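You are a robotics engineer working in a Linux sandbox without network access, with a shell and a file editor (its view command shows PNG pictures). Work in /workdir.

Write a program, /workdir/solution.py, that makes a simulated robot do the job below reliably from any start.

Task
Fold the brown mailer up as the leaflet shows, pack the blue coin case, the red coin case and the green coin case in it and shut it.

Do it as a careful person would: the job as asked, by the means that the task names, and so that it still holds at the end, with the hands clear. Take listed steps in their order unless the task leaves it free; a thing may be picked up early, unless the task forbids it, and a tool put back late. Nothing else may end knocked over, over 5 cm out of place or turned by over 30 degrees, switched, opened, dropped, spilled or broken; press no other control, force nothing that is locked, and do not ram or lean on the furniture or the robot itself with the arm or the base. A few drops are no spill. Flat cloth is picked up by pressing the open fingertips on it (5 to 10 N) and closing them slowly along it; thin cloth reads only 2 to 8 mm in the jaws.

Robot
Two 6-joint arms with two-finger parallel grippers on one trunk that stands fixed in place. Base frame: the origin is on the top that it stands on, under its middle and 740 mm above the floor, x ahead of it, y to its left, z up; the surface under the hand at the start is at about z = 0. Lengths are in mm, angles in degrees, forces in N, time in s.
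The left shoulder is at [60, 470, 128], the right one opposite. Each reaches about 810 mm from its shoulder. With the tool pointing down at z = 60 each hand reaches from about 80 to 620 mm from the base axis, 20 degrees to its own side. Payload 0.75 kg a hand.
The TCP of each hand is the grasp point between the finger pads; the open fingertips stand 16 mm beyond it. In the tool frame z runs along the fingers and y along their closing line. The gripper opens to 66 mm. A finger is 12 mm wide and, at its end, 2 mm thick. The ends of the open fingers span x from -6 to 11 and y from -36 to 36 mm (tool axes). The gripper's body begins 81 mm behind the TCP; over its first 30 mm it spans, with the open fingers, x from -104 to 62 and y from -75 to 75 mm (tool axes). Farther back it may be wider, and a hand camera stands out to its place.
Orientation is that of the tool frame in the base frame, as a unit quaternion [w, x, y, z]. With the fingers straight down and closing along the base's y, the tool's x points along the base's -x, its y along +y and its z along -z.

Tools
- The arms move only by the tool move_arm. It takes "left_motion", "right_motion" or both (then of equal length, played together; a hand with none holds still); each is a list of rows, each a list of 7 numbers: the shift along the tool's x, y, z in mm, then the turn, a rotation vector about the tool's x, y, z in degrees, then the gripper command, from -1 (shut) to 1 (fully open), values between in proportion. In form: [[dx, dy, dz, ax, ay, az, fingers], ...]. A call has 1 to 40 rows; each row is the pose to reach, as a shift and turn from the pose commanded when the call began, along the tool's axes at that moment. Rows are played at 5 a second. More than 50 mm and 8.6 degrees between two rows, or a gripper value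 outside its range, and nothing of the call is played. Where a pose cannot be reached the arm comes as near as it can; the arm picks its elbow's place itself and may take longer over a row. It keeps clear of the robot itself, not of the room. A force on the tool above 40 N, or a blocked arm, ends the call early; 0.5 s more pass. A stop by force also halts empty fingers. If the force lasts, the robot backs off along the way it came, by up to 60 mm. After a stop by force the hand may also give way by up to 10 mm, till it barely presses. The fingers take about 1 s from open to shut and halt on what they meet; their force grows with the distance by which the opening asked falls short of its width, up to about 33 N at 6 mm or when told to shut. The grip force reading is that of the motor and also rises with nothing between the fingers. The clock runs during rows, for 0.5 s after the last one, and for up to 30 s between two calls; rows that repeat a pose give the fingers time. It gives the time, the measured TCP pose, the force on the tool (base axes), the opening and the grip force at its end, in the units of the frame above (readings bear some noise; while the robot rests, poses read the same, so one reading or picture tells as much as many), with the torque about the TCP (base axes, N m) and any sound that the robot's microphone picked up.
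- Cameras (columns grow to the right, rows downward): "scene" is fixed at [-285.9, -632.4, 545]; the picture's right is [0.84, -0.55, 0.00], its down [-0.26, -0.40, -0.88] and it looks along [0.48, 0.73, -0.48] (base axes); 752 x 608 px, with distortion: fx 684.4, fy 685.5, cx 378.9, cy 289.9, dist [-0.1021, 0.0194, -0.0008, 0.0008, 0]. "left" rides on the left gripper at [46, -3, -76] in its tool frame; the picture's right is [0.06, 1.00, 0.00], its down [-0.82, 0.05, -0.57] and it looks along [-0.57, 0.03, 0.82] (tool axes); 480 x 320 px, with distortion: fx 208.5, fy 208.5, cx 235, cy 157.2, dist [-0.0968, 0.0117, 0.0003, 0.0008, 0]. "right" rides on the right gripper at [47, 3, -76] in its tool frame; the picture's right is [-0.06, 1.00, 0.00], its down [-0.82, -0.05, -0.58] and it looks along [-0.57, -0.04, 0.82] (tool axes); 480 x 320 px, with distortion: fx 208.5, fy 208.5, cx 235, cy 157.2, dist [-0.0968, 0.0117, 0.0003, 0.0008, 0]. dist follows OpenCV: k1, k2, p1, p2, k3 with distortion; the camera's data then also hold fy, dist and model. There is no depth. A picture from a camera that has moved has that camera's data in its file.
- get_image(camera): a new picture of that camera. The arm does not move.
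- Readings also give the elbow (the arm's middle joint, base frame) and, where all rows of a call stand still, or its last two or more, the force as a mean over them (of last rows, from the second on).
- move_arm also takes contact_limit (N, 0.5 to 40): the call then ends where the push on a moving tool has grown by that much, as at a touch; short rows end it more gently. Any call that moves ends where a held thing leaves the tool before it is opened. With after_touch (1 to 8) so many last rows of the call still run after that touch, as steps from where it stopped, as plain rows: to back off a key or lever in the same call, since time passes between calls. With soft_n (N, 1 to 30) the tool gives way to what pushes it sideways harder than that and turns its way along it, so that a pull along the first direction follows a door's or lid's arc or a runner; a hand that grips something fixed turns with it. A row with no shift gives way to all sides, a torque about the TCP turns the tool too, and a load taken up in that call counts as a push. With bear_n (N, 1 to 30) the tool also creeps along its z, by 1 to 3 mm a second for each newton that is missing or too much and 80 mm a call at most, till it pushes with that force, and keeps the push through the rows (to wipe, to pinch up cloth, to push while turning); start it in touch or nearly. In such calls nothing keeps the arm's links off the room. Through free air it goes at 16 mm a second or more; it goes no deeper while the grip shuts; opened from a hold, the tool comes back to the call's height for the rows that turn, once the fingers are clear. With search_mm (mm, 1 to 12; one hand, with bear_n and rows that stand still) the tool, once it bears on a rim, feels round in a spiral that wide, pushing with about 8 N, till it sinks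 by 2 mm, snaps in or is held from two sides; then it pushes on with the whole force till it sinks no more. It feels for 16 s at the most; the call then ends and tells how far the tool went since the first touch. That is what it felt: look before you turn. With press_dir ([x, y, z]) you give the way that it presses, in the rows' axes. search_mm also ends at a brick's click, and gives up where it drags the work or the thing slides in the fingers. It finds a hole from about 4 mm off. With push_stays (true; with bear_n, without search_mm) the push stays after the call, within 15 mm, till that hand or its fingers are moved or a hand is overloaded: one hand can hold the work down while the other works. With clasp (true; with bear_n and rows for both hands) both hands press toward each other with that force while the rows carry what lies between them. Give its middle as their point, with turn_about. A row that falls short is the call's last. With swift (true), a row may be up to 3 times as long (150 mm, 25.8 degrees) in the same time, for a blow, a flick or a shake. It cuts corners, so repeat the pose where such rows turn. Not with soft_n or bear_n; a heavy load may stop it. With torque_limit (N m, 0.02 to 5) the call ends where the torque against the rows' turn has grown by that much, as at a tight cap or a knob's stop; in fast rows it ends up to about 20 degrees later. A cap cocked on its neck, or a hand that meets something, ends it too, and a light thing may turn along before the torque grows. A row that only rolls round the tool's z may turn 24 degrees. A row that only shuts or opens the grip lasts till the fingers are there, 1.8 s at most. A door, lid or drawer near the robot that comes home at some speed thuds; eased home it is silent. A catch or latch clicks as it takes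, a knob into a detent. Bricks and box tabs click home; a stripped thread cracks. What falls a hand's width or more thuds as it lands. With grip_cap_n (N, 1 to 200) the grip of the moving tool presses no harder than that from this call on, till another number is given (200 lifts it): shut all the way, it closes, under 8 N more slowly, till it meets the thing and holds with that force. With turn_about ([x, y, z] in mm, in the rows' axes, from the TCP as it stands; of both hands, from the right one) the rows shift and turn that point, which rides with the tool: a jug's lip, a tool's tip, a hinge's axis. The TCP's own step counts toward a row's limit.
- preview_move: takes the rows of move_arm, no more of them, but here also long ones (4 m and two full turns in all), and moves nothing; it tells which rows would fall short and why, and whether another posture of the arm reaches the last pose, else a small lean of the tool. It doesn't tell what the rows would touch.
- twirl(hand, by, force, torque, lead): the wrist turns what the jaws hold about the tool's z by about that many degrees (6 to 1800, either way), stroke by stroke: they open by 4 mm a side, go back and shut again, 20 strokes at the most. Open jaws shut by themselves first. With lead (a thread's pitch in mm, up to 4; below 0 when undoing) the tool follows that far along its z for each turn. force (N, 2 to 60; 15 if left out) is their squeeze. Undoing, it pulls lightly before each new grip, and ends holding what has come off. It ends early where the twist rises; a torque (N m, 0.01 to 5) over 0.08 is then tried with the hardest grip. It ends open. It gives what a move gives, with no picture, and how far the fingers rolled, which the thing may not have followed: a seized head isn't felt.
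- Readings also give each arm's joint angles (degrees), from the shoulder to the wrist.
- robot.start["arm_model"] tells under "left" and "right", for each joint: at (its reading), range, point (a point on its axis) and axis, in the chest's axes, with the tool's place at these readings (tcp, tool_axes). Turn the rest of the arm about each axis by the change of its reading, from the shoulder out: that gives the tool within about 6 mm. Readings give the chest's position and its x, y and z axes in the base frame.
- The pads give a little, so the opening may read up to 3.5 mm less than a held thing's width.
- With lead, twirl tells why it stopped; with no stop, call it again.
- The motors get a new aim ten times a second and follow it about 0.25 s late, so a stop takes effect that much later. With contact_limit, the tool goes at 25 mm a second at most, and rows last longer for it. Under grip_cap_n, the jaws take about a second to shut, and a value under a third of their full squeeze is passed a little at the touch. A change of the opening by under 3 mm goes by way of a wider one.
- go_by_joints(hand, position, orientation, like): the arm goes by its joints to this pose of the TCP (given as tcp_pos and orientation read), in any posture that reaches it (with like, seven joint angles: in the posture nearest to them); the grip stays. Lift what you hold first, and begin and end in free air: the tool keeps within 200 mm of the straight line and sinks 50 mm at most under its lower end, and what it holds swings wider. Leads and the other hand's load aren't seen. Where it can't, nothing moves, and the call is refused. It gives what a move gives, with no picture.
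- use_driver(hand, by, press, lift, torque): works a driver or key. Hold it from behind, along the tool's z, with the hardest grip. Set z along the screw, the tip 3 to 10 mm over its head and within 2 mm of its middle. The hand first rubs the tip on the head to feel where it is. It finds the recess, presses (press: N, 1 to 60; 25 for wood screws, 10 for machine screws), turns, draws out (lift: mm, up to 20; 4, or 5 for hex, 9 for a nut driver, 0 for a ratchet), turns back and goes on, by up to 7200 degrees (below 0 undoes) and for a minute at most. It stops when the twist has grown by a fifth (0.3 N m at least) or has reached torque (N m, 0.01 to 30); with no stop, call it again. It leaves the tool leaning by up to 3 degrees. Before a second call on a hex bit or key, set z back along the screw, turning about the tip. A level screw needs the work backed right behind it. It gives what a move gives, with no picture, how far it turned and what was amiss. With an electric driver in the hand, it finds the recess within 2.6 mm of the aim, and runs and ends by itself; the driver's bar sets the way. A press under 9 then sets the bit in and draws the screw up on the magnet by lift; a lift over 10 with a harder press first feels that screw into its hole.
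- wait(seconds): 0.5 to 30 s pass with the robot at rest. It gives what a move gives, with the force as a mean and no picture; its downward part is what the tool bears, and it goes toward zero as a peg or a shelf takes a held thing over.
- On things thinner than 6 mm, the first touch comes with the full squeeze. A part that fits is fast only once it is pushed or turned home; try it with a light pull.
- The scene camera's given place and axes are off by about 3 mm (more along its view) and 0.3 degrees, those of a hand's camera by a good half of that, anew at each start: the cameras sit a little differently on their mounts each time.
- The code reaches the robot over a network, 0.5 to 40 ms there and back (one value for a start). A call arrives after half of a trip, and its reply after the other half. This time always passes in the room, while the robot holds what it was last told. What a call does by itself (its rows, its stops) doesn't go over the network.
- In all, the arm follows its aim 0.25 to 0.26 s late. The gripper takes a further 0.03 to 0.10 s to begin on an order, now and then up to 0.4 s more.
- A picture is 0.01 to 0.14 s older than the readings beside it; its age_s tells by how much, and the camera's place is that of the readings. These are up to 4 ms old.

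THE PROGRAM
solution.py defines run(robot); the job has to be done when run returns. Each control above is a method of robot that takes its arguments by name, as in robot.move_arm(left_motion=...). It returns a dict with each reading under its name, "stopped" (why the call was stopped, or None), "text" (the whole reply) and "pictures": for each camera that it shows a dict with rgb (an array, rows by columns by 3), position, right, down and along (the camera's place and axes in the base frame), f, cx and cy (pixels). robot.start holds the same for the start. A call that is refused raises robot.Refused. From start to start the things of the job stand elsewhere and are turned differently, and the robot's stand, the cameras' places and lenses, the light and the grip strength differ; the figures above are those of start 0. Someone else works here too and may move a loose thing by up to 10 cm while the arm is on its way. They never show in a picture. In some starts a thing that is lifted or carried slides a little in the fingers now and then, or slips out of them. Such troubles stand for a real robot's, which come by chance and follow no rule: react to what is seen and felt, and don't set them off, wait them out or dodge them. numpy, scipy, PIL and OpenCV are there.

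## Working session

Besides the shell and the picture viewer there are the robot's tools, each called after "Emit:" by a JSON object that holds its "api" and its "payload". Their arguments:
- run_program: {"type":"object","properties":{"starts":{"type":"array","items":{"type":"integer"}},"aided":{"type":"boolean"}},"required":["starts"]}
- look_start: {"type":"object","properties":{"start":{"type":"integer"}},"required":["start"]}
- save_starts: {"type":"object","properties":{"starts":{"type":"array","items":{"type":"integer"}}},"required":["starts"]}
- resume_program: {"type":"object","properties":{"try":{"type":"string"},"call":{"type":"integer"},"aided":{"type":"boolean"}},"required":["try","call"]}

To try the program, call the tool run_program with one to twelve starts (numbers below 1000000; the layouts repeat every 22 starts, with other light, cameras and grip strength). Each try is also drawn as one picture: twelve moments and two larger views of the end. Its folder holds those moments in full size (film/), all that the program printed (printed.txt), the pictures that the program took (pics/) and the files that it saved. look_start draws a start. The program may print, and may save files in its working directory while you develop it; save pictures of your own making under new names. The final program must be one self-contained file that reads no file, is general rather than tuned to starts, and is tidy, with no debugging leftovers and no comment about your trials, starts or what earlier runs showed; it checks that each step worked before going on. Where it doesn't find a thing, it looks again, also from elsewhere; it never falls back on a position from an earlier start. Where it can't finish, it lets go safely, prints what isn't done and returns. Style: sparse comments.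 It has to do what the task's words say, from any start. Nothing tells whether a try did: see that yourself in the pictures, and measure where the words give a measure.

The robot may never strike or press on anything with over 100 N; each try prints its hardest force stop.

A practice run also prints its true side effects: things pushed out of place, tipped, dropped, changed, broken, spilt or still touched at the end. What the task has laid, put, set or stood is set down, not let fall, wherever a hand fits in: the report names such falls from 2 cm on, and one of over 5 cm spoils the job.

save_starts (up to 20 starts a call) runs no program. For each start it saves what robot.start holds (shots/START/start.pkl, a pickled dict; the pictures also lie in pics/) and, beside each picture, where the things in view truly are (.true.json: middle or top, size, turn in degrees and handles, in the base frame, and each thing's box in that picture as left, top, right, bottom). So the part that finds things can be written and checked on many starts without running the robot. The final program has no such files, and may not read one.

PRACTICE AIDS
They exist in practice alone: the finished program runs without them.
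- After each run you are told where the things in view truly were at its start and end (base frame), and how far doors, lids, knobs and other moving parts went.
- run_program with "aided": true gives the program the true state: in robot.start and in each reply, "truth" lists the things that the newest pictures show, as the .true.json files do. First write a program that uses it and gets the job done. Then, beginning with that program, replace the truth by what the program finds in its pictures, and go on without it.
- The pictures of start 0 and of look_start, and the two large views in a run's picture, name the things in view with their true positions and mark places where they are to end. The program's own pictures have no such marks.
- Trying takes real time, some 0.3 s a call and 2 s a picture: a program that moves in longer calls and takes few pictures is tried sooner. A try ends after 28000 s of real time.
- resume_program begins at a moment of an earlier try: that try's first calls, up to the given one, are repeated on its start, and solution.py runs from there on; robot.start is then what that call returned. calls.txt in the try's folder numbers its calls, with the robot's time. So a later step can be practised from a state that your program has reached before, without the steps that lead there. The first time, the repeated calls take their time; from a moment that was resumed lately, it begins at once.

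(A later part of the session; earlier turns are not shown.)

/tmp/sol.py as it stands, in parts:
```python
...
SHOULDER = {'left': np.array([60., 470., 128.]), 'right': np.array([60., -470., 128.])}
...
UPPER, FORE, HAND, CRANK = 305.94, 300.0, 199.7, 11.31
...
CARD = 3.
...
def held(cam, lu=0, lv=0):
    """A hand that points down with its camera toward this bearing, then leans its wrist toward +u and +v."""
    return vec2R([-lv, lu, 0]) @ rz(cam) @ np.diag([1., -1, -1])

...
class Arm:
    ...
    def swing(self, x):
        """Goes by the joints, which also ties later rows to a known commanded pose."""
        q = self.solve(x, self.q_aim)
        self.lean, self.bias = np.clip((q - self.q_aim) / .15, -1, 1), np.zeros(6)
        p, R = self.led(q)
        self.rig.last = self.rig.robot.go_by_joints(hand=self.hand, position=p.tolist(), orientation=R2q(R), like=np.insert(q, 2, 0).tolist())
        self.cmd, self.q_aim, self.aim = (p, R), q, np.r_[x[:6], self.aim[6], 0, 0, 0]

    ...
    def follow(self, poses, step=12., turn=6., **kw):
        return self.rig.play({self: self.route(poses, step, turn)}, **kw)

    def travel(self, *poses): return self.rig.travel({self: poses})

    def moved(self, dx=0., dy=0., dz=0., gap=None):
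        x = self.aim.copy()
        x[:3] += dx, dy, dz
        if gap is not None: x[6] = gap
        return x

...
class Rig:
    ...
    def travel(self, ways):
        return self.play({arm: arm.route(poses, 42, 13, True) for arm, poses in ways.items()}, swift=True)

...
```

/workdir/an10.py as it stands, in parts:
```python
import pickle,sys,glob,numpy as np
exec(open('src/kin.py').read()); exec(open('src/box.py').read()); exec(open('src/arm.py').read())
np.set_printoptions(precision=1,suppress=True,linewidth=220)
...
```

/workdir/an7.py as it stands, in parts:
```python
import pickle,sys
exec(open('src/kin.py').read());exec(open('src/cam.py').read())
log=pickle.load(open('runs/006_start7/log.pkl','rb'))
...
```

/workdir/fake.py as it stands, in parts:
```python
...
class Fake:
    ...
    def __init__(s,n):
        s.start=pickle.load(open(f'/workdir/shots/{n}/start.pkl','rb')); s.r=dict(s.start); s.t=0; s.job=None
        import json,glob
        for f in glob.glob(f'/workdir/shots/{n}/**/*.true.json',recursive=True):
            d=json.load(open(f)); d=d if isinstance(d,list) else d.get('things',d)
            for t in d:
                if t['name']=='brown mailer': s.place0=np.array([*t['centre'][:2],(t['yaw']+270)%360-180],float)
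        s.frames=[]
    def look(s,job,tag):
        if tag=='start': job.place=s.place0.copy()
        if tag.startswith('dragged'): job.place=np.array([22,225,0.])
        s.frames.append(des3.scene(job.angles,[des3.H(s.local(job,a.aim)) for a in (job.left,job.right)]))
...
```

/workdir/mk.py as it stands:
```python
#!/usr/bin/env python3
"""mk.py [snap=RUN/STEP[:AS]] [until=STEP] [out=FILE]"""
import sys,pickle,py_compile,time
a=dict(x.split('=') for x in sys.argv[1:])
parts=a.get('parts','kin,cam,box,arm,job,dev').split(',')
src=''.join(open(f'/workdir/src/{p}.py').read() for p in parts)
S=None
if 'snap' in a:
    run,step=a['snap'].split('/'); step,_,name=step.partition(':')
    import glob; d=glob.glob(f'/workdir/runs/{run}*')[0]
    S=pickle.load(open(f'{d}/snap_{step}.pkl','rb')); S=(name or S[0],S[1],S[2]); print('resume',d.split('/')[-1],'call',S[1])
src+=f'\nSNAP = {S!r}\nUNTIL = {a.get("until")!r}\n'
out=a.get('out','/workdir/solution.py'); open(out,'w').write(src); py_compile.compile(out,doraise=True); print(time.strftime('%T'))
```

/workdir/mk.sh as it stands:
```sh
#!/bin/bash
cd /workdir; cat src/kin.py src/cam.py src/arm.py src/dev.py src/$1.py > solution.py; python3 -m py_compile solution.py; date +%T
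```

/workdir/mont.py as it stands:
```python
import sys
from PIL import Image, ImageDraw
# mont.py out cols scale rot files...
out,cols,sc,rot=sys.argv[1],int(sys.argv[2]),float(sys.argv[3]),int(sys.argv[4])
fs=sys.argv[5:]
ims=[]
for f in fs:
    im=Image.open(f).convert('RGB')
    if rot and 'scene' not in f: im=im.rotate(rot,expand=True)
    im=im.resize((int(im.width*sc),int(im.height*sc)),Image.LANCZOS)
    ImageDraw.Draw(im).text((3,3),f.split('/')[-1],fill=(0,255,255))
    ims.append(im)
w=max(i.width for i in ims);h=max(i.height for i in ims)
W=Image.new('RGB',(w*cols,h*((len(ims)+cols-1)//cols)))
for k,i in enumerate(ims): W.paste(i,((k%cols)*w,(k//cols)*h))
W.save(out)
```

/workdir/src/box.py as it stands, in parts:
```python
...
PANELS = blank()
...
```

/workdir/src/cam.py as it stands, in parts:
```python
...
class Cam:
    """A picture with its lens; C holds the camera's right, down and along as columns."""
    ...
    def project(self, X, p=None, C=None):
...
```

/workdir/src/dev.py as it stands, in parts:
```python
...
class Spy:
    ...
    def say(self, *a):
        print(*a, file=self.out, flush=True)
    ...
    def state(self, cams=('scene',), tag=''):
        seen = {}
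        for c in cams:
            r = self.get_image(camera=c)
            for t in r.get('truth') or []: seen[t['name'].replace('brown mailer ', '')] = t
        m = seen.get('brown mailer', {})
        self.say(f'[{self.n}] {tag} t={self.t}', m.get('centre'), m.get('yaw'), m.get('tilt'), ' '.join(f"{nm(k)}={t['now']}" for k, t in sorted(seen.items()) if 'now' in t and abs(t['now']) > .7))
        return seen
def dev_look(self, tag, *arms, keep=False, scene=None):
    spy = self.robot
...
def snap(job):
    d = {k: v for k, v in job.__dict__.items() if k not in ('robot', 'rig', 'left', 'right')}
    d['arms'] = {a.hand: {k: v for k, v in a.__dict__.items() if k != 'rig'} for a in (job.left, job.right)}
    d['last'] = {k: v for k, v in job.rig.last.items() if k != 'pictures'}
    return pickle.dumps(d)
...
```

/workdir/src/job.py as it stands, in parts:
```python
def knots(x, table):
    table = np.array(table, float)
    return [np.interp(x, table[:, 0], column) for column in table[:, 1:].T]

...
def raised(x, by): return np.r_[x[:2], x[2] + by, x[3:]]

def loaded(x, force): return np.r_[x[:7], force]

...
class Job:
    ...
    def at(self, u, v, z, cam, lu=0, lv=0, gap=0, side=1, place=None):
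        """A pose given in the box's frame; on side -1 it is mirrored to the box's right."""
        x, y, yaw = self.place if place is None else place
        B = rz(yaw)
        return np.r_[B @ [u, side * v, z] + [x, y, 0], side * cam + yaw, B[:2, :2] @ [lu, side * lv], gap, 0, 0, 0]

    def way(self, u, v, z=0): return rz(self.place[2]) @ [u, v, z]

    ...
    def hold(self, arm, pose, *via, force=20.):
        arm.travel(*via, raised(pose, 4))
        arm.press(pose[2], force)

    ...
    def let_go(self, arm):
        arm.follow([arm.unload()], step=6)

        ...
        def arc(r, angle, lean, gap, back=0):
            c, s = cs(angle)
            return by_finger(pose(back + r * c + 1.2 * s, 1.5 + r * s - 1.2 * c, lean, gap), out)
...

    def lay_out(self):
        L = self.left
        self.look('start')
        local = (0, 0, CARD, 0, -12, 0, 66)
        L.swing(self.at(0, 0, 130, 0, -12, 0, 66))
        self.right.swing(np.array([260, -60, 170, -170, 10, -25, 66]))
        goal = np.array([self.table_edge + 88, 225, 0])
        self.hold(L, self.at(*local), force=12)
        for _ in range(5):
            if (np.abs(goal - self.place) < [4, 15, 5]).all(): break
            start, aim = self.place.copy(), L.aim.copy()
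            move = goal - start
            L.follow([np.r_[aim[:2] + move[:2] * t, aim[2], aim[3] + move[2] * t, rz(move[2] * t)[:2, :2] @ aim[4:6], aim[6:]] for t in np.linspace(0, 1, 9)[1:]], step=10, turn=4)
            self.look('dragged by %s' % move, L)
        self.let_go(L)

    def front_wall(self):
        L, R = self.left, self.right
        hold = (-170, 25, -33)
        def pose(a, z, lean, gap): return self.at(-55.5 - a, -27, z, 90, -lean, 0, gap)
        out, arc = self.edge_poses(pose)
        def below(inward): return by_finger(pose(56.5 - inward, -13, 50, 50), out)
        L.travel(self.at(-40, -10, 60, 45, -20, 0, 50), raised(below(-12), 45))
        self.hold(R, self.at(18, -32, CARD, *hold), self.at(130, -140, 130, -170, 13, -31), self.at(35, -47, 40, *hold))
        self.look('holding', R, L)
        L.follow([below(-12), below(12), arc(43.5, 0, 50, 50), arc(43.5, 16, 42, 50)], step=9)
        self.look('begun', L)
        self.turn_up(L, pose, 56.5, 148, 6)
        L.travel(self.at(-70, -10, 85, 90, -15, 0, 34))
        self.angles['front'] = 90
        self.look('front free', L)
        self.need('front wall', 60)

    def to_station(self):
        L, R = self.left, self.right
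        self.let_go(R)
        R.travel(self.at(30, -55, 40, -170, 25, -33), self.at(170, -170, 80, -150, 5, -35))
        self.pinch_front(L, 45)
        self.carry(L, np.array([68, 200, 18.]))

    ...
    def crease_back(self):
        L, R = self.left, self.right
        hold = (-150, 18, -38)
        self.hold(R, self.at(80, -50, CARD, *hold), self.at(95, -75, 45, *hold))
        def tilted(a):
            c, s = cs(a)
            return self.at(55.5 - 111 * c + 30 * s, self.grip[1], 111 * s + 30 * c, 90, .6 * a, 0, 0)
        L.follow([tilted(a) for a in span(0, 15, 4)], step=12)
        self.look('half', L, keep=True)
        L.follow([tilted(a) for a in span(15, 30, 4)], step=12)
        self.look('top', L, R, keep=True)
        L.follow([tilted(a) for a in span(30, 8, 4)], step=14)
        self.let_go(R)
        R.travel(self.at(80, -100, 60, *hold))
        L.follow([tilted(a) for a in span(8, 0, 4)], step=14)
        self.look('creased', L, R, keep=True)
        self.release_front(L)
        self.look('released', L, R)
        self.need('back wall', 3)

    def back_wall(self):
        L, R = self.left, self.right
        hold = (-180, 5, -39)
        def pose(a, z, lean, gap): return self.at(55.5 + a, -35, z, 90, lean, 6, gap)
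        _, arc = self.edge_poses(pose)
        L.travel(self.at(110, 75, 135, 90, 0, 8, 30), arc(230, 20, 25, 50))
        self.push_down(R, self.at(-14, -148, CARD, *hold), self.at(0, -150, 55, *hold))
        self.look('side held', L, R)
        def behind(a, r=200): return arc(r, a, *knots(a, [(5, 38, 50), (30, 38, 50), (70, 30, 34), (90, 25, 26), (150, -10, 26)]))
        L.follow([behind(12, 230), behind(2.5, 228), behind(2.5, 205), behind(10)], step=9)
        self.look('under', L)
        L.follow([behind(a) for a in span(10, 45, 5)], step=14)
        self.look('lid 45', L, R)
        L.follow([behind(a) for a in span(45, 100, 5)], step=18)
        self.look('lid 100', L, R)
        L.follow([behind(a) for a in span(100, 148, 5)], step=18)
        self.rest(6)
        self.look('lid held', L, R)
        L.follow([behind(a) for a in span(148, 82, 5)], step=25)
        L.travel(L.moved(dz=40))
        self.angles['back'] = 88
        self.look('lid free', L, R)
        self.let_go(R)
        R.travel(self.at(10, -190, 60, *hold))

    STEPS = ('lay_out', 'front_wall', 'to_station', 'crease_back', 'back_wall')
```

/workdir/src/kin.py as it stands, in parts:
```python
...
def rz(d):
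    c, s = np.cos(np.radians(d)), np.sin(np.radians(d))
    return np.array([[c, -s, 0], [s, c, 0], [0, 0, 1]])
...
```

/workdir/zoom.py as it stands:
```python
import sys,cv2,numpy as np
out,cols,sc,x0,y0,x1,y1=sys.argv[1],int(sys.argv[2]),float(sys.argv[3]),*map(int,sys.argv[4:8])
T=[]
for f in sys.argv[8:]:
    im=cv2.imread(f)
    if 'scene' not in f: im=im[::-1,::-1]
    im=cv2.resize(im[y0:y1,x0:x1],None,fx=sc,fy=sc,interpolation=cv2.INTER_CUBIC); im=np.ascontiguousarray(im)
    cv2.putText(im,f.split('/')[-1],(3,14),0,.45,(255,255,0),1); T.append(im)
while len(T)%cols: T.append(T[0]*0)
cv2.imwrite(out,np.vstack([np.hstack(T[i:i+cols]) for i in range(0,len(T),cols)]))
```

View /workdir/runs/033_start7/film.png

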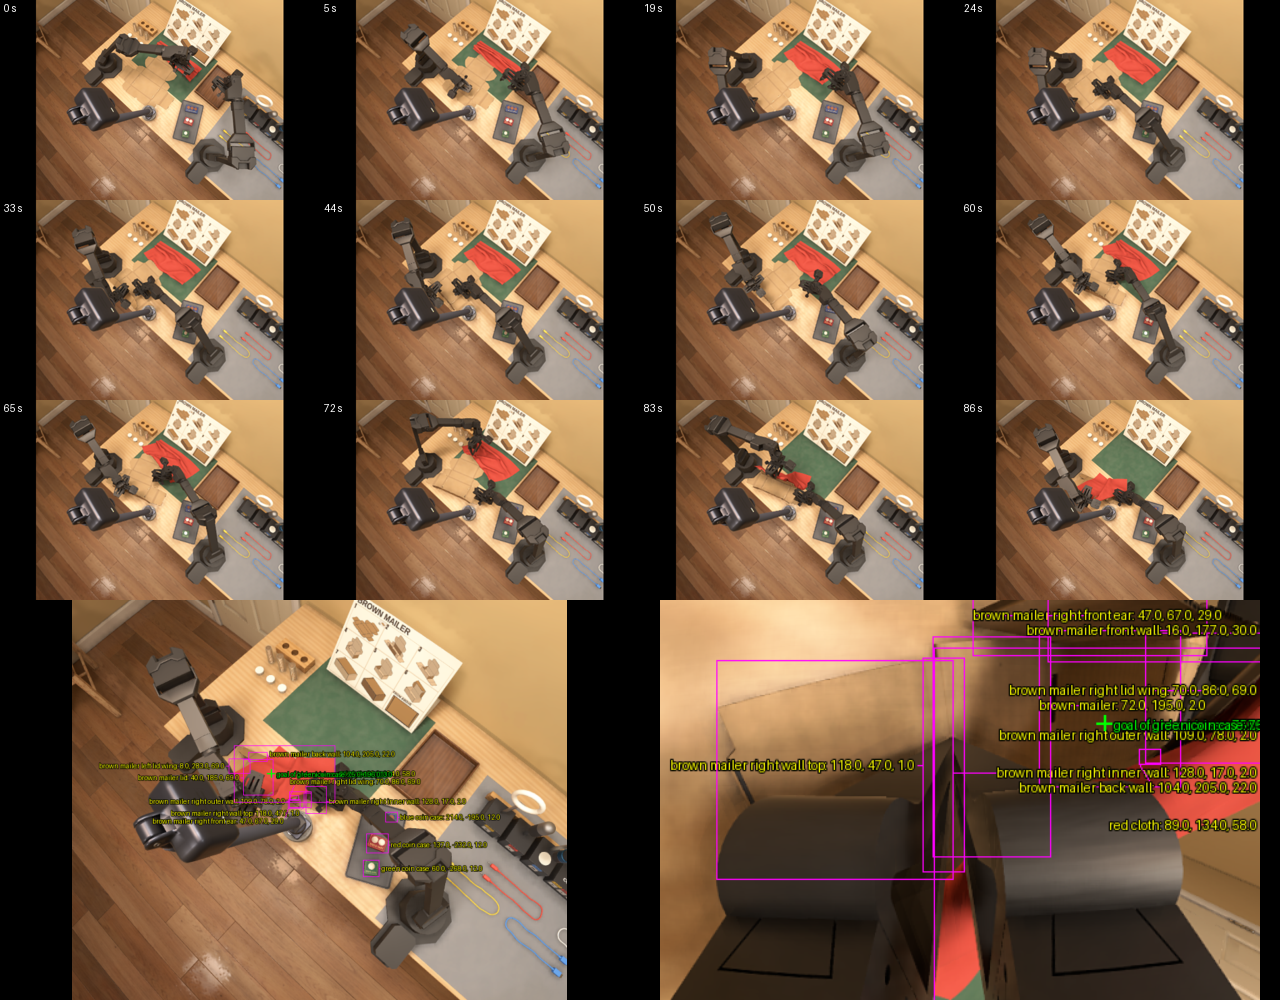

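```bash
cd /workdir; ls last/pics/*.png last/film | tr '\n' ' '; python3 - <<'E'
import pickle
L=pickle.load(open('/workdir/last/log.pkl','rb'))
for i,(n,k,r) in enumerate(L):
    for t in r.get('truth') or []:
        if 'cloth' in t['name']: print(i+20,r.get('t'),{a:b for a,b in t.items() if a in('centre','corners','own_corners')})
E
```

```text
last/pics/034_right.png last/pics/035_left.png last/pics/037_left.png last/pics/042_left.png last/pics/045_left.png last/pics/053_left.png last/pics/055_left.png last/pics/063_left.png last/pics/065_left.png last/pics/066_right.png last/pics/072_left.png last/pics/073_right.png last/pics/077_left.png last/pics/078_right.png last/pics/084_left.png last/pics/085_right.png last/pics/088_left.png last/pics/090_left.png last/pics/091_right.png last/pics/094_left.png last/pics/095_right.png last/pics/097_left.png last/pics/098_right.png  last/film: 00_0s.png 01_5s.png 02_19s.png 03_24s.png 04_33s.png 05_44s.png 06_50s.png 07_60s.png 08_65s.png 09_72s.png 10_83s.png 11_86s.png 67 70.0 {'centre': [396.0, 167.0, 6.0], 'corners': [[260.0, 35.0, 13.0], [483.0, -58.0, 1.0], [487.0, 332.0, 2.0], [343.0, 396.0, 1.0]], 'own_corners': [[343.0, 396.0, 1.0], [295.0, 23.0, 1.0], [483.0, -58.0, 1.0], [487.0, 332.0, 2.0]]}
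68 71.7 {'centre': [396.0, 167.0, 6.0], 'corners': [[260.0, 35.0, 13.0], [483.0, -58.0, 1.0], [487.0, 332.0, 2.0], [343.0, 396.0, 1.0]], 'own_corners': [[343.0, 396.0, 1.0], [295.0, 23.0, 1.0], [483.0, -58.0, 1.0], [487.0, 332.0, 2.0]]}
69 73.0 {'centre': [396.0, 167.0, 7.0], 'corners': [[260.0, 35.0, 13.0], [483.0, -58.0, 1.0], [487.0, 332.0, 2.0], [342.0, 396.0, 1.0]], 'own_corners': [[342.0, 396.0, 1.0], [295.0, 23.0, 1.0], [483.0, -58.0, 1.0], [487.0, 332.0, 2.0]]}
70 73.7 {'centre': [396.0, 167.0, 7.0], 'corners': [[260.0, 35.0, 13.0], [483.0, -58.0, 1.0], [487.0, 332.0, 2.0], [340.0, 395.0, 1.0]], 'own_corners': [[340.0, 395.0, 1.0], [295.0, 23.0, 1.0], [483.0, -58.0, 1.0], [487.0, 332.0, 2.0]]}
71 None {'centre': [396.0, 167.0, 7.0], 'corners': [[260.0, 35.0, 13.0], [483.0, -58.0, 1.0], [487.0, 332.0, 2.0], [340.0, 395.0, 1.0]], 'own_corners': [[340.0, 395.0, 1.0], [295.0, 23.0, 1.0], [483.0, -58.0, 1.0], [487.0, 332.0, 2.0]]}
72 None {'centre': [396.0, 167.0, 7.0], 'corners': [[260.0, 35.0, 13.0], [483.0, -58.0, 1.0], [487.0, 332.0, 2.0], [340.0, 395.0, 1.0]], 'own_corners': [[340.0, 395.0, 1.0], [295.0, 23.0, 1.0], [483.0, -58.0, 1.0], [487.0, 332.0, 2.0]]}
73 76.9 {'centre': [388.0, 169.0, 12.0], 'corners': [[260.0, 36.0, 13.0], [482.0, -57.0, 1.0], [489.0, 334.0, 3.0], [301.0, 390.0, 21.0]], 'own_corners': [[301.0, 390.0, 21.0], [296.0, 29.0, 1.0], [482.0, -57.0, 1.0], [489.0, 334.0, 3.0]]}
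74 None {'centre': [388.0, 169.0, 12.0], 'corners': [[260.0, 36.0, 13.0], [482.0, -57.0, 1.0], [489.0, 334.0, 3.0], [301.0, 390.0, 21.0]], 'own_corners': [[301.0, 390.0, 21.0], [296.0, 29.0, 1.0], [482.0, -57.0, 1.0], [489.0, 334.0, 3.0]]}
75 79.8 {'centre': [319.0, 185.0, 52.0], 'corners': [[252.0, 372.0, 128.0], [239.0, 83.0, 12.0], [441.0, -10.0, 1.0], [361.0, 362.0, 2.0]], 'own_corners': [[252.0, 372.0, 128.0], [280.0, 96.0, 1.0], [441.0, -10.0, 1.0], [361.0, 362.0, 2.0]]}
76 None {'centre': [319.0, 185.0, 52.0], 'corners': [[252.0, 372.0, 128.0], [239.0, 83.0, 12.0], [441.0, -10.0, 1.0], [361.0, 362.0, 2.0]], 'own_corners': [[252.0, 372.0, 128.0], [280.0, 96.0, 1.0], [441.0, -10.0, 1.0], [361.0, 362.0, 2.0]]}
77 None {'centre': [319.0, 185.0, 52.0], 'corners': [[252.0, 372.0, 128.0], [239.0, 83.0, 12.0], [441.0, -10.0, 1.0], [361.0, 362.0, 2.0]], 'own_corners': [[252.0, 372.0, 128.0], [280.0, 96.0, 1.0], [441.0, -10.0, 1.0], [361.0, 362.0, 2.0]]}
78 83.1 {'centre': [159.0, 157.0, 91.0], 'corners': [[56.0, 317.0, 204.0], [209.0, 36.0, 1.0], [306.0, 64.0, 1.0], [56.0, 317.0, 204.0]], 'own_corners': [[56.0, 317.0, 204.0], [150.0, 158.0, 17.0], [306.0, 64.0, 1.0], [173.0, 272.0, 2.0]]}
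79 None {'centre': [159.0, 157.0, 91.0], 'corners': [[56.0, 317.0, 204.0], [209.0, 36.0, 1.0], [306.0, 64.0, 1.0], [56.0, 317.0, 204.0]], 'own_corners': [[56.0, 317.0, 204.0], [150.0, 158.0, 17.0], [306.0, 64.0, 1.0], [173.0, 272.0, 2.0]]}
80 None {'centre': [159.0, 157.0, 91.0], 'corners': [[56.0, 317.0, 204.0], [209.0, 36.0, 1.0], [306.0, 64.0, 1.0], [56.0, 317.0, 204.0]], 'own_corners': [[56.0, 317.0, 204.0], [150.0, 158.0, 17.0], [306.0, 64.0, 1.0], [173.0, 272.0, 2.0]]}
81 85.6 {'centre': [89.0, 134.0, 58.0], 'corners': [[-26.0, 93.0, 114.0], [270.0, 75.0, 1.0], [174.0, 255.0, 2.0], [-88.0, 255.0, 91.0]], 'own_corners': [[-88.0, 255.0, 91.0], [135.0, 153.0, 15.0], [270.0, 75.0, 1.0], [174.0, 255.0, 2.0]]}
82 None {'centre': [89.0, 134.0, 58.0], 'corners': [[-26.0, 93.0, 114.0], [270.0, 75.0, 1.0], [174.0, 255.0, 2.0], [-88.0, 255.0, 91.0]], 'own_corners': [[-88.0, 255.0, 91.0], [135.0, 153.0, 15.0], [270.0, 75.0, 1.0], [174.0, 255.0, 2.0]]}
83 None {'centre': [89.0, 134.0, 58.0], 'corners': [[-26.0, 93.0, 114.0], [270.0, 75.0, 1.0], [174.0, 255.0, 2.0], [-88.0, 255.0, 91.0]], 'own_corners': [[-88.0, 255.0, 91.0], [135.0, 153.0, 15.0], [270.0, 75.0, 1.0], [174.0, 255.0, 2.0]]}
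```

```bash
cd /workdir; python3 zoom.py v/a.png 3 1.2 150 60 500 330 last/film/01_5s.png last/film/03_24s.png last/film/05_44s.png last/film/06_50s.png last/film/07_60s.png last/film/08_65s.png; python3 mont.py v/b.png 3 .9 0 last/pics/053_left.png last/pics/055_left.png last/pics/063_left.png last/pics/065_left.png last/pics/066_right.png last/pics/073_right.png
```

```text
(no output)
```

View /workdir/v/a.png

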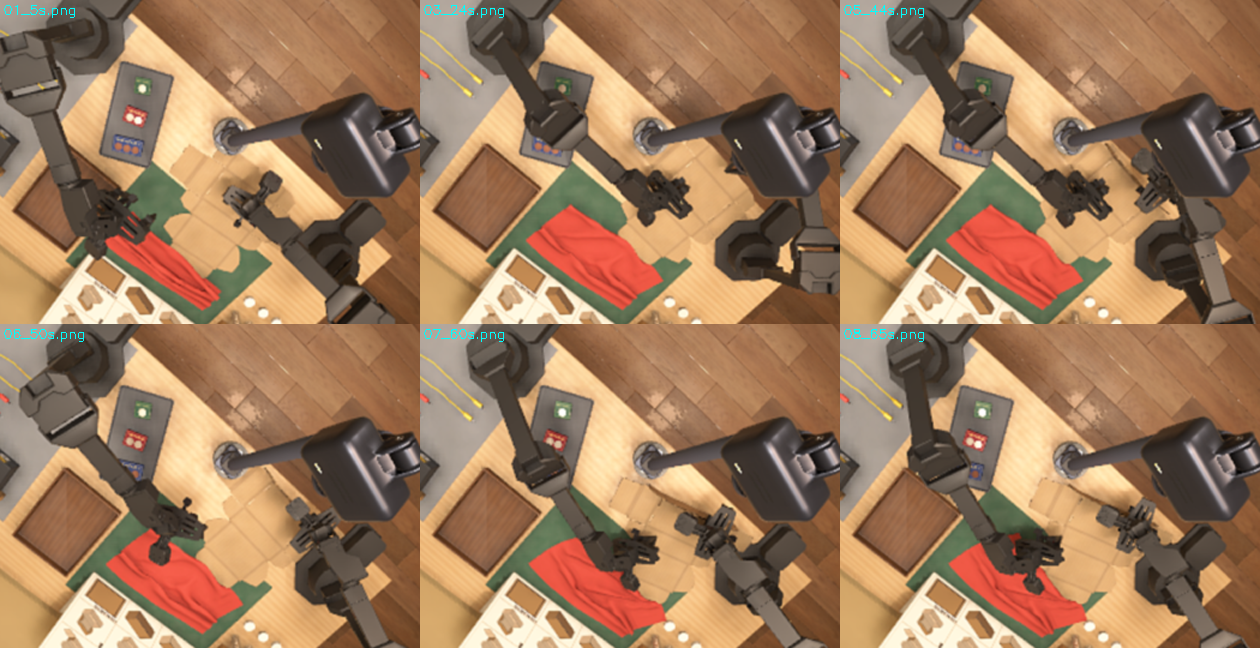

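View /workdir/v/b.png

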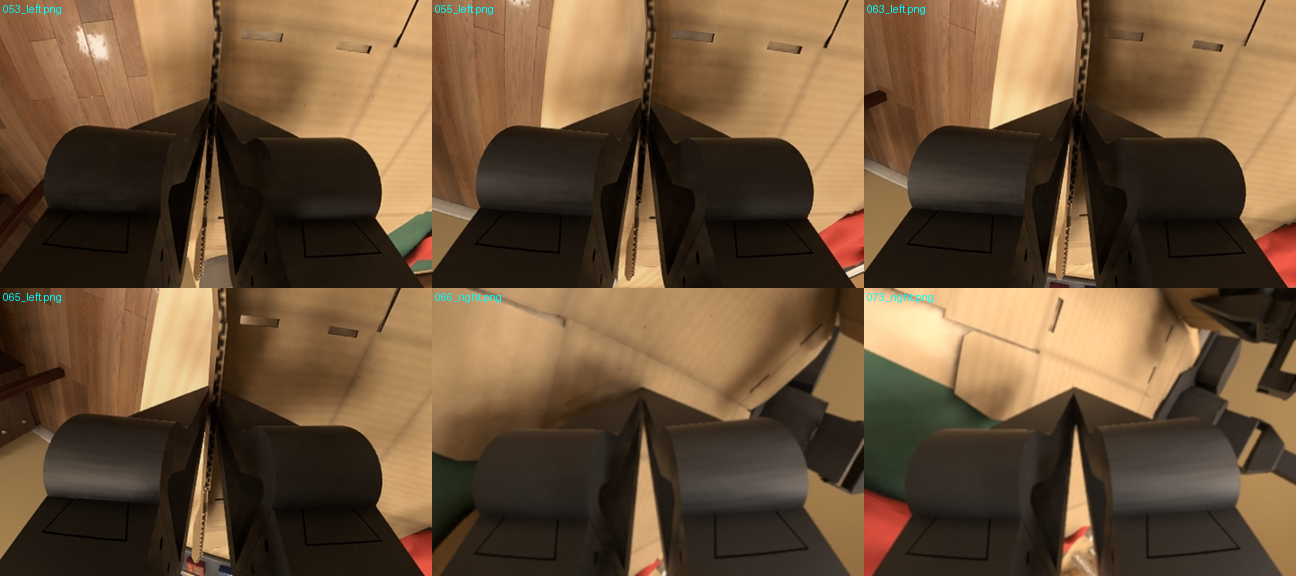

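```bash
cd /workdir; cat > te.py <<'E'
import pickle,numpy as np,cv2,json,glob
exec(open('src/kin.py').read()); exec(open('src/cam.py').read()); exec(open('src/box.py').read())
ims=[]
for s in range(20):
    S=pickle.load(open(f'shots/{s}/start.pkl','rb')); T={}
    for f in glob.glob(f'shots/{s}/**/*.true.json',recursive=True):
        d=json.load(open(f)); d=d if isinstance(d,list) else d.get('things',d)
        for t in d: T[t['name']]=t
    m=T['brown mailer']; c0=np.array(m['centre'][:2]); yaw=(m['yaw']+270)%360-180
    P=np.array(PANELS['tuck'][3])@rz(yaw)[:2,:2].T+c0
    cl=[t for n,t in T.items() if 'cloth' in n]
    print(s,c0,yaw,'tuck max x',P[:,0].max().round(),[ (t['name'],t['centre'],np.array(t['own_corners'])[:,:2].round().tolist()) for t in cl])
    p=S['pictures']['left']; c=Cam(p)
    xs=np.arange(560,220,-1.1); ys=np.arange(400,-100,-1.6)
    X,Y=np.meshgrid(xs,ys,indexing='ij')
    uv=c.project(np.c_[X.ravel(),Y.ravel(),np.zeros(X.size)]).astype(np.float32)
    im=cv2.resize(p['rgb'][:,:,::-1],None,fx=.65,fy=.65,interpolation=cv2.INTER_AREA)
    cv2.putText(im,str(s),(4,16),0,.6,(0,255,0),2)
    ims.append(im)
cv2.imwrite('v/a.png',np.vstack([np.hstack(ims[i:i+4]) for i in range(0,20,4)]))
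E
python3 te.py
```

```text
0 [119. 211.] 21.0 tuck max x 394.0 [('red cloth', [431.0, 130.0, 10.0], [[387.0, 323.0], [374.0, -62.0], [503.0, -63.0], [478.0, 325.0]])]
1 [ 56. 194.] -18.0 tuck max x 332.0 [('red cloth', [432.0, 180.0, 10.0], [[387.0, 373.0], [374.0, -13.0], [503.0, -13.0], [478.0, 375.0]])]
2 [107. 254.] 26.0 tuck max x 377.0 [('red cloth', [432.0, 230.0, 10.0], [[387.0, 423.0], [374.0, 37.0], [503.0, 37.0], [478.0, 425.0]])]
3 [122. 155.] 11.0 tuck max x 399.0 [('red cloth', [430.0, 131.0, 10.0], [[372.0, 320.0], [375.0, -61.0], [502.0, -63.0], [478.0, 325.0]])]
4 [ 29. 206.] 11.0 tuck max x 306.0 [('red cloth', [432.0, 230.0, 10.0], [[387.0, 423.0], [374.0, 38.0], [503.0, 37.0], [478.0, 425.0]])]
5 [126. 250.] 4.0 tuck max x 401.0 [('red cloth', [432.0, 180.0, 10.0], [[387.0, 373.0], [374.0, -12.0], [503.0, -13.0], [478.0, 375.0]])]
6 [ 57. 178.] 15.0 tuck max x 334.0 [('red cloth', [432.0, 130.0, 10.0], [[387.0, 323.0], [374.0, -62.0], [503.0, -63.0], [478.0, 325.0]])]
7 [127. 150.] 5.0 tuck max x 402.0 [('red cloth', [432.0, 130.0, 10.0], [[385.0, 322.0], [374.0, -63.0], [503.0, -63.0], [478.0, 325.0]])]
8 [ 64. 169.] -19.0 tuck max x 340.0 [('red cloth', [432.0, 180.0, 10.0], [[387.0, 373.0], [374.0, -12.0], [503.0, -13.0], [478.0, 375.0]])]
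9 [106. 166.] 15.0 tuck max x 383.0 [('red cloth', [432.0, 130.0, 10.0], [[387.0, 323.0], [374.0, -62.0], [503.0, -63.0], [478.0, 325.0]])]
10 [ 60. 206.] 28.0 tuck max x 328.0 [('red cloth', [432.0, 130.0, 10.0], [[387.0, 323.0], [374.0, -63.0], [503.0, -63.0], [478.0, 325.0]])]
11 [106. 201.] -8.0 tuck max x 383.0 [('red cloth', [432.0, 130.0, 10.0], [[387.0, 323.0], [374.0, -62.0], [503.0, -63.0], [478.0, 325.0]])]
12 [ 90. 258.] 26.0 tuck max x 360.0 [('red cloth', [432.0, 230.0, 10.0], [[387.0, 423.0], [374.0, 38.0], [503.0, 37.0], [478.0, 425.0]])]
13 [ 93. 196.] 17.0 tuck max x 370.0 [('red cloth', [432.0, 130.0, 10.0], [[387.0, 323.0], [374.0, -62.0], [503.0, -63.0], [478.0, 325.0]])]
14 [ 58. 242.] 36.0 tuck max x 315.0 []
15 [ 59. 179.] -11.0 tuck max x 336.0 [('red cloth', [432.0, 130.0, 10.0], [[387.0, 323.0], [374.0, -62.0], [503.0, -63.0], [478.0, 325.0]])]
16 [129. 183.] -9.0 tuck max x 406.0 [('red cloth', [431.0, 130.0, 10.0], [[387.0, 323.0], [374.0, -62.0], [503.0, -63.0], [478.0, 325.0]])]
17 [136. 144.] -14.0 tuck max x 413.0 [('red cloth', [432.0, 80.0, 10.0], [[387.0, 273.0], [374.0, -112.0], [503.0, -113.0], [478.0, 275.0]])]
18 [ 63. 230.] -13.0 tuck max x 341.0 [('red cloth', [432.0, 230.0, 10.0], [[387.0, 423.0], [374.0, 37.0], [503.0, 37.0], [478.0, 425.0]])]
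19 [ 86. 197.] 4.0 tuck max x 361.0 [('red cloth', [432.0, 130.0, 10.0], [[387.0, 323.0], [374.0, -62.0], [503.0, -63.0], [478.0, 325.0]])]
```

View /workdir/v/a.png

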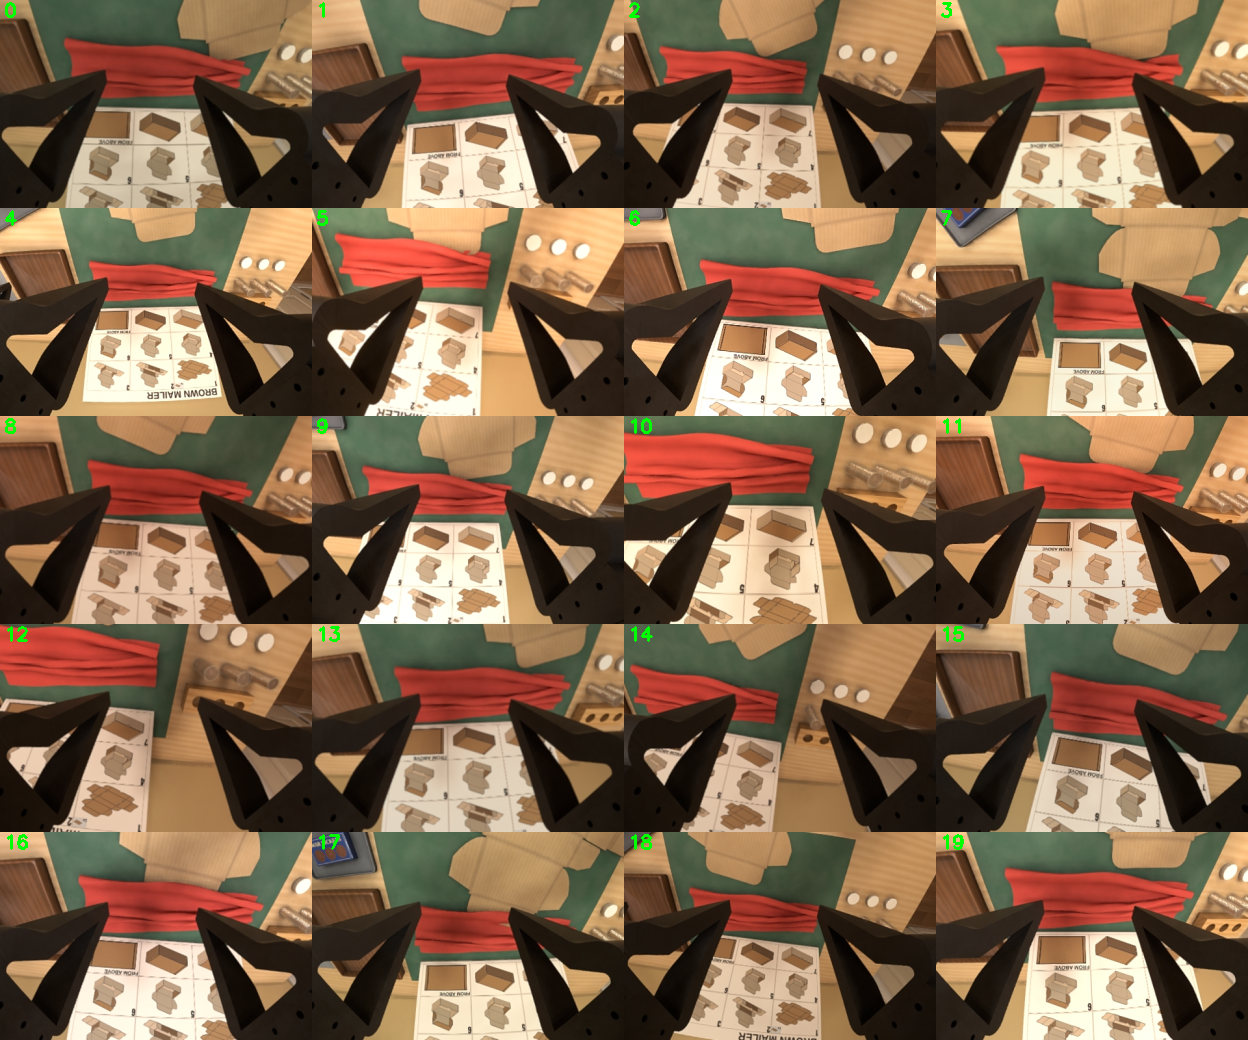

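```bash
cd /workdir; python3 - <<'E'
s=open('src/job.py').read()
a=s.index("    def lay_out(self):"); b=s.index("    def front_wall(self):")
new='''    def slide(self, arm, move):
        aim = arm.aim.copy()
        arm.follow([np.r_[aim[:2] + move[:2] * t, aim[2], aim[3] + move[2] * t, rz(move[2] * t)[:2, :2] @ aim[4:6], aim[6:]]
                    for t in np.linspace(0, 1, 9)[1:]], step=10, turn=4)

    def free_of_cloth(self):
        L, R = self.left, self.right
        self.look('start')
        edge = np.array([self.at(u, v, 0, 0)[:2] for u, v in [(255, -76), (266, -71), *[(271, v) for v in range(-60, 61, 10)], (266, 71), (255, 76)]])
        under = edge[edge[:, 0] > 368]
        if not len(under):
            L.swing(self.at(0, 0, 130, 0, -12, 0, 66))
            R.swing(np.array([260, -60, 170, -170, 10, -25, 66]))
            return
        v = np.clip((under.mean(0) - self.place[:2]) @ self.way(0, 1)[:2], -45, 45)
        spot = self.at(271 + 15, v, 2, 180, -18, 5, 66)
        L.swing(raised(spot, 110))
        grip = self.at(0, -25, CARD, -90, 0, 0, 66)
        far = np.hypot(*(grip[:2] - SHOULDER['right'][:2]))
        grip[3:6] = -90, 0, -np.interp(far, [560, 650, 690, 740], [0, 20, 30, 45])
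        R.swing(raised(grip, 120))
        self.hold(L, spot, raised(spot, 35), force=8)
        self.hold(R, grip, force=12)
        self.look('cloth held', L, keep=True)
        self.slide(R, np.array([-(edge[:, 0].max() - 335) * 1.2, 0, 0]))
        self.look('drawn out', L, R, scene=True)
        self.let_go(L)
        self.let_go(R)
        R.travel(R.moved(10, -30, 50), np.array([200, -60, 150, -150, 5, -25, 66, 0, 0, 0]))
        L.travel(L.moved(dz=90), self.at(130, 0, 130, 90, -15, 0, 66), self.at(0, 0, 100, 0, -12, 0, 66))

    def lay_out(self):
        L = self.left
        goal = np.array([self.table_edge + 88, 225, 0])
        self.hold(L, self.at(0, 0, CARD, 0, -12, 0, 66), force=12)
        for _ in range(5):
            if (np.abs(goal - self.place) < [4, 15, 7]).all(): break
            move = goal - self.place
            self.slide(L, move * [1.1, 1.1, 1])
            self.look('dragged by %s' % move, L)
        self.let_go(L)

'''
s=s[:a]+new+s[b:]
s=s.replace("np.array([68, 200, 18.])","np.array([60, 197, 30.])")
s=s.replace("hold = (-150, 18, -38)","hold = (-155, 12, -40)").replace("hold = (-180, 5, -39)","hold = (-180, 0, -36)")
s=s.replace("def behind(a, r=200): return arc(r, a, *knots(a, [(5, 38, 50), (30, 38, 50), (70, 30, 34), (90, 25, 26), (150, -10, 26)]))",
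 "def behind(a, r=None):\n            reach, lean, gap = knots(a, [(30, 200, 38, 50), (70, 200, 30, 34), (100, 195, 28, 26), (135, 90, 22, 26), (150, 90, 10, 26)])\n            return arc(r or reach, a, lean, gap)")
s=s.replace("STEPS = ('lay_out',","STEPS = ('free_of_cloth', 'lay_out',")
open('src/job.py','w').write(s)
s=open('src/dev.py').read()
s=s.replace("        return seen\n","        for k, t in seen.items():\n            if 'cloth' in k and tag[:5] in ('start', 'drawn', 'lid f'): self.say('       cloth', t['centre'], [c[:2] for c in t.get('own_corners', [])], t.get('corners'))\n        return seen\n")
open('src/dev.py','w').write(s)
s=open('fake.py').read()
s=s.replace("        if tag.startswith('dragged')","        if tag.startswith('drawn'): job.place[0]-=65\n        if tag.startswith('dragged')")
open('fake.py','w').write(s)
E
for s in 7 5 17 0; do python3 fake.py start=$s lim=12; done 2>&1 | grep -v '^==' 
```

```text
ERROR
Traceback (most recent call last):
  File "<string>", line 625, in run
  File "<string>", line 448, in free_of_cloth
  File "<string>", line 226, in swing
  File "<string>", line 215, in solve
Stuck: the right arm cannot reach [129. 125. 123. -90.   0.  -9.]


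ERROR
Traceback (most recent call last):
  File "<string>", line 625, in run
  File "<string>", line 448, in free_of_cloth
  File "<string>", line 226, in swing
  File "<string>", line 215, in solve
Stuck: the right arm cannot reach [128. 225. 123. -90.   0. -33.]


ERROR
Traceback (most recent call last):
  File "<string>", line 625, in run
  File "<string>", line 448, in free_of_cloth
  File "<string>", line 226, in swing
  File "<string>", line 215, in solve
Stuck: the right arm cannot reach [130. 120. 123. -90.   0.  -8.]


ERROR
Traceback (most recent call last):
  File "<string>", line 625, in run
  File "<string>", line 448, in free_of_cloth
  File "<string>", line 226, in swing
  File "<string>", line 215, in solve
Stuck: the right arm cannot reach [128. 188. 123. -90.   0. -23.]
```

```bash
cd /workdir; python3 - <<'E'
s=open('src/job.py').read()
s=s.replace("def loaded(","""def backed(x, by): return np.r_[x[:3] - held(*x[3:6])[:, 2] * by, x[3:]]

def reaching(arm, x, slack=22):
    \"\"\"Leans a pose toward the arm's shoulder as far as its reach requires.\"\"\"
    x, home = x.copy(), SHOULDER[arm.hand]
    way = (home - x[:3])[:2] / np.linalg.norm((home - x[:3])[:2])
    while np.linalg.norm(backed(x, HAND + 16)[:3] - home) > UPPER + FORE - slack and np.hypot(*x[4:6]) < 50:
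        x[4:6] += way
    return x

def loaded(""")
a=s.index("        grip = self.at(0, -25, CARD, -90"); b=s.index("        self.hold(L, spot")
s=s[:a]+"""        grip = reaching(R, self.at(0, -25, CARD, -90 - self.place[2], 0, -8, 66))
        R.swing(backed(grip, 110) - [0, 20, 0, 0, 0, 0, 0, 0, 0, 0])
"""+s[b:]
s=s.replace("R.travel(R.moved(10, -30, 50), ","R.travel(backed(R.aim, 50), ")
open('src/job.py','w').write(s)
E
for s in 7 5 17 0; do python3 fake.py start=$s lim=12; done 2>&1 | grep -v '^==' 
```

```text
  t=13 slide<free_of_cloth  n=9 R:pole=-2@8
  t=16 let_go<free_of_cloth  n=2 R:pole=-2@1
  t=17 free_of_cloth swift n=10 R:pole=-2@0
  t=39 front_wall  n=11 L:table=4@5
  t=63 hold<crease_back swift n=7 R:reach=1@6 R:lim=2@6
ERROR
Traceback (most recent call last):
  File "<string>", line 633, in run
  File "<string>", line 521, in crease_back
  File "<string>", line 397, in hold
  File "<string>", line 258, in travel
  File "<string>", line 317, in travel
  File "/workdir/fake.py", line 56, in play2
    return play(self,rows,**kw)
  File "<string>", line 321, in play
  File "<string>", line 246, in commands
  File "<string>", line 215, in solve
Stuck: the right arm cannot reach [ 154.  194.    7. -125.   30.  -29.]


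  t=13 slide<free_of_cloth  n=8 R:pole=-9@7
  t=16 let_go<free_of_cloth  n=2 R:pole=-9@0
  t=16 free_of_cloth swift n=11 R:pole=-10@1
  t=38 front_wall  n=11 L:table=4@5
  t=62 hold<crease_back swift n=7 R:reach=1@6 R:lim=2@6
ERROR
Traceback (most recent call last):
  File "<string>", line 633, in run
  File "<string>", line 521, in crease_back
  File "<string>", line 397, in hold
  File "<string>", line 258, in travel
  File "<string>", line 317, in travel
  File "/workdir/fake.py", line 56, in play2
    return play(self,rows,**kw)
  File "<string>", line 321, in play
  File "<string>", line 246, in commands
  File "<string>", line 215, in solve
Stuck: the right arm cannot reach [ 154.  194.    7. -125.   30.  -29.]


  t=13 slide<free_of_cloth  n=10 R:pole=-21@9
  t=16 let_go<free_of_cloth  n=2 R:pole=-21@1
  t=17 free_of_cloth swift n=10 R:pole=-22@1
  t=19 free_of_cloth swift n=19 hands/big=2@6 hands/rail=10@7
  t=40 front_wall  n=11 L:table=4@5
  t=63 hold<crease_back swift n=7 R:reach=1@6 R:lim=2@6
ERROR
Traceback (most recent call last):
  File "<string>", line 633, in run
  File "<string>", line 521, in crease_back
  File "<string>", line 397, in hold
  File "<string>", line 258, in travel
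  File "<string>", line 317, in travel
  File "/workdir/fake.py", line 56, in play2
    return play(self,rows,**kw)
  File "<string>", line 321, in play
  File "<string>", line 246, in commands
  File "<string>", line 215, in solve
Stuck: the right arm cannot reach [ 154.  194.    7. -125.   30.  -29.]


  t=13 slide<free_of_cloth  n=8 R:pole=7@7
  t=16 let_go<free_of_cloth  n=2 R:pole=8@0
  t=16 free_of_cloth swift n=10 R:pole=8@0
  t=38 front_wall  n=11 L:table=4@5
  t=62 hold<crease_back swift n=7 R:reach=1@6 R:lim=2@6
ERROR
Traceback (most recent call last):
  File "<string>", line 633, in run
  File "<string>", line 521, in crease_back
  File "<string>", line 397, in hold
  File "<string>", line 258, in travel
  File "<string>", line 317, in travel
  File "/workdir/fake.py", line 56, in play2
    return play(self,rows,**kw)
  File "<string>", line 321, in play
  File "<string>", line 246, in commands
  File "<string>", line 215, in solve
Stuck: the right arm cannot reach [ 154.  194.    7. -125.   30.  -29.]
```

```bash
cd /workdir; python3 - <<'E'
s=open('src/job.py').read()
s=s.replace("self.at(0, -25, CARD, -90 - self.place[2], 0, -8, 66)","self.at(72, -25, CARD, -90 - self.place[2], 0, -8, 66)")
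s=s.replace("hold = (-155, 12, -40)","hold = (-165, 0, -42)").replace("self.hold(R, self.at(80, -50, CARD, *hold), self.at(95, -75, 45, *hold))","self.hold(R, self.at(84, -58, CARD, *hold), self.at(90, -95, 45, *hold))").replace("R.travel(self.at(80, -100, 60, *hold))","R.travel(self.at(80, -120, 60, *hold))")
s=s.replace("self.at(271 + 15, v, 2, 180, -18, 5, 66)","self.at(271 + 15, v, 2, 180, -12, 8, 66)")
open('src/job.py','w').write(s)
E
for s in 7 5 17 0; do python3 fake.py start=$s lim=12; done 2>&1 | grep -v '^==' 
```

```text
  t=39 front_wall  n=11 L:table=4@5
  t=75 release_front<crease_back swift n=4 L:front/f-1=10@0
  t=76 back_wall swift n=11 L:near=5@4

  t=38 front_wall  n=11 L:table=4@5
  t=74 release_front<crease_back swift n=4 L:front/f-1=10@0
  t=75 back_wall swift n=11 L:near=5@4

  t=19 free_of_cloth swift n=19 hands/big=-1@6
  t=39 front_wall  n=11 L:table=4@5
  t=75 release_front<crease_back swift n=4 L:front/f-1=10@0
  t=76 back_wall swift n=11 L:near=5@4

  t=38 front_wall  n=11 L:table=4@5
  t=74 release_front<crease_back swift n=4 L:front/f-1=10@0
  t=75 back_wall swift n=11 L:near=5@4
```

```bash
cd /workdir; sed -i 's/np.array(\[200, -60, 150, -150, 5, -25, 66, 0, 0, 0\])/np.array([220, -100, 150, -150, 5, -25, 66, 0, 0, 0])/; s/L.travel(self.at(110, 75, 135, 90, 0, 8, 30), arc/L.travel(self.at(110, 20, 135, 90, 0, 0, 30), arc/' src/job.py; python3 fake.py start=17 lim=12 | grep -v '^=='; ./mk.py; cat > all.sh <<'E'
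#!/bin/bash
# all.sh N [pattern]: notes of the last N runs
cd /workdir; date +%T; for R in $(ls -d runs/*/ | sort | tail -$1); do echo "### $R"; grep -E "${2:-.}" $R/notes.txt | cut -c1-${3:-220}; done; ln -sfn /workdir/$R last
E
chmod +x all.sh
```

```text
  t=40 front_wall  n=11 L:table=4@5
  t=75 release_front<crease_back swift n=4 L:front/f-1=10@0

00:19:58
```

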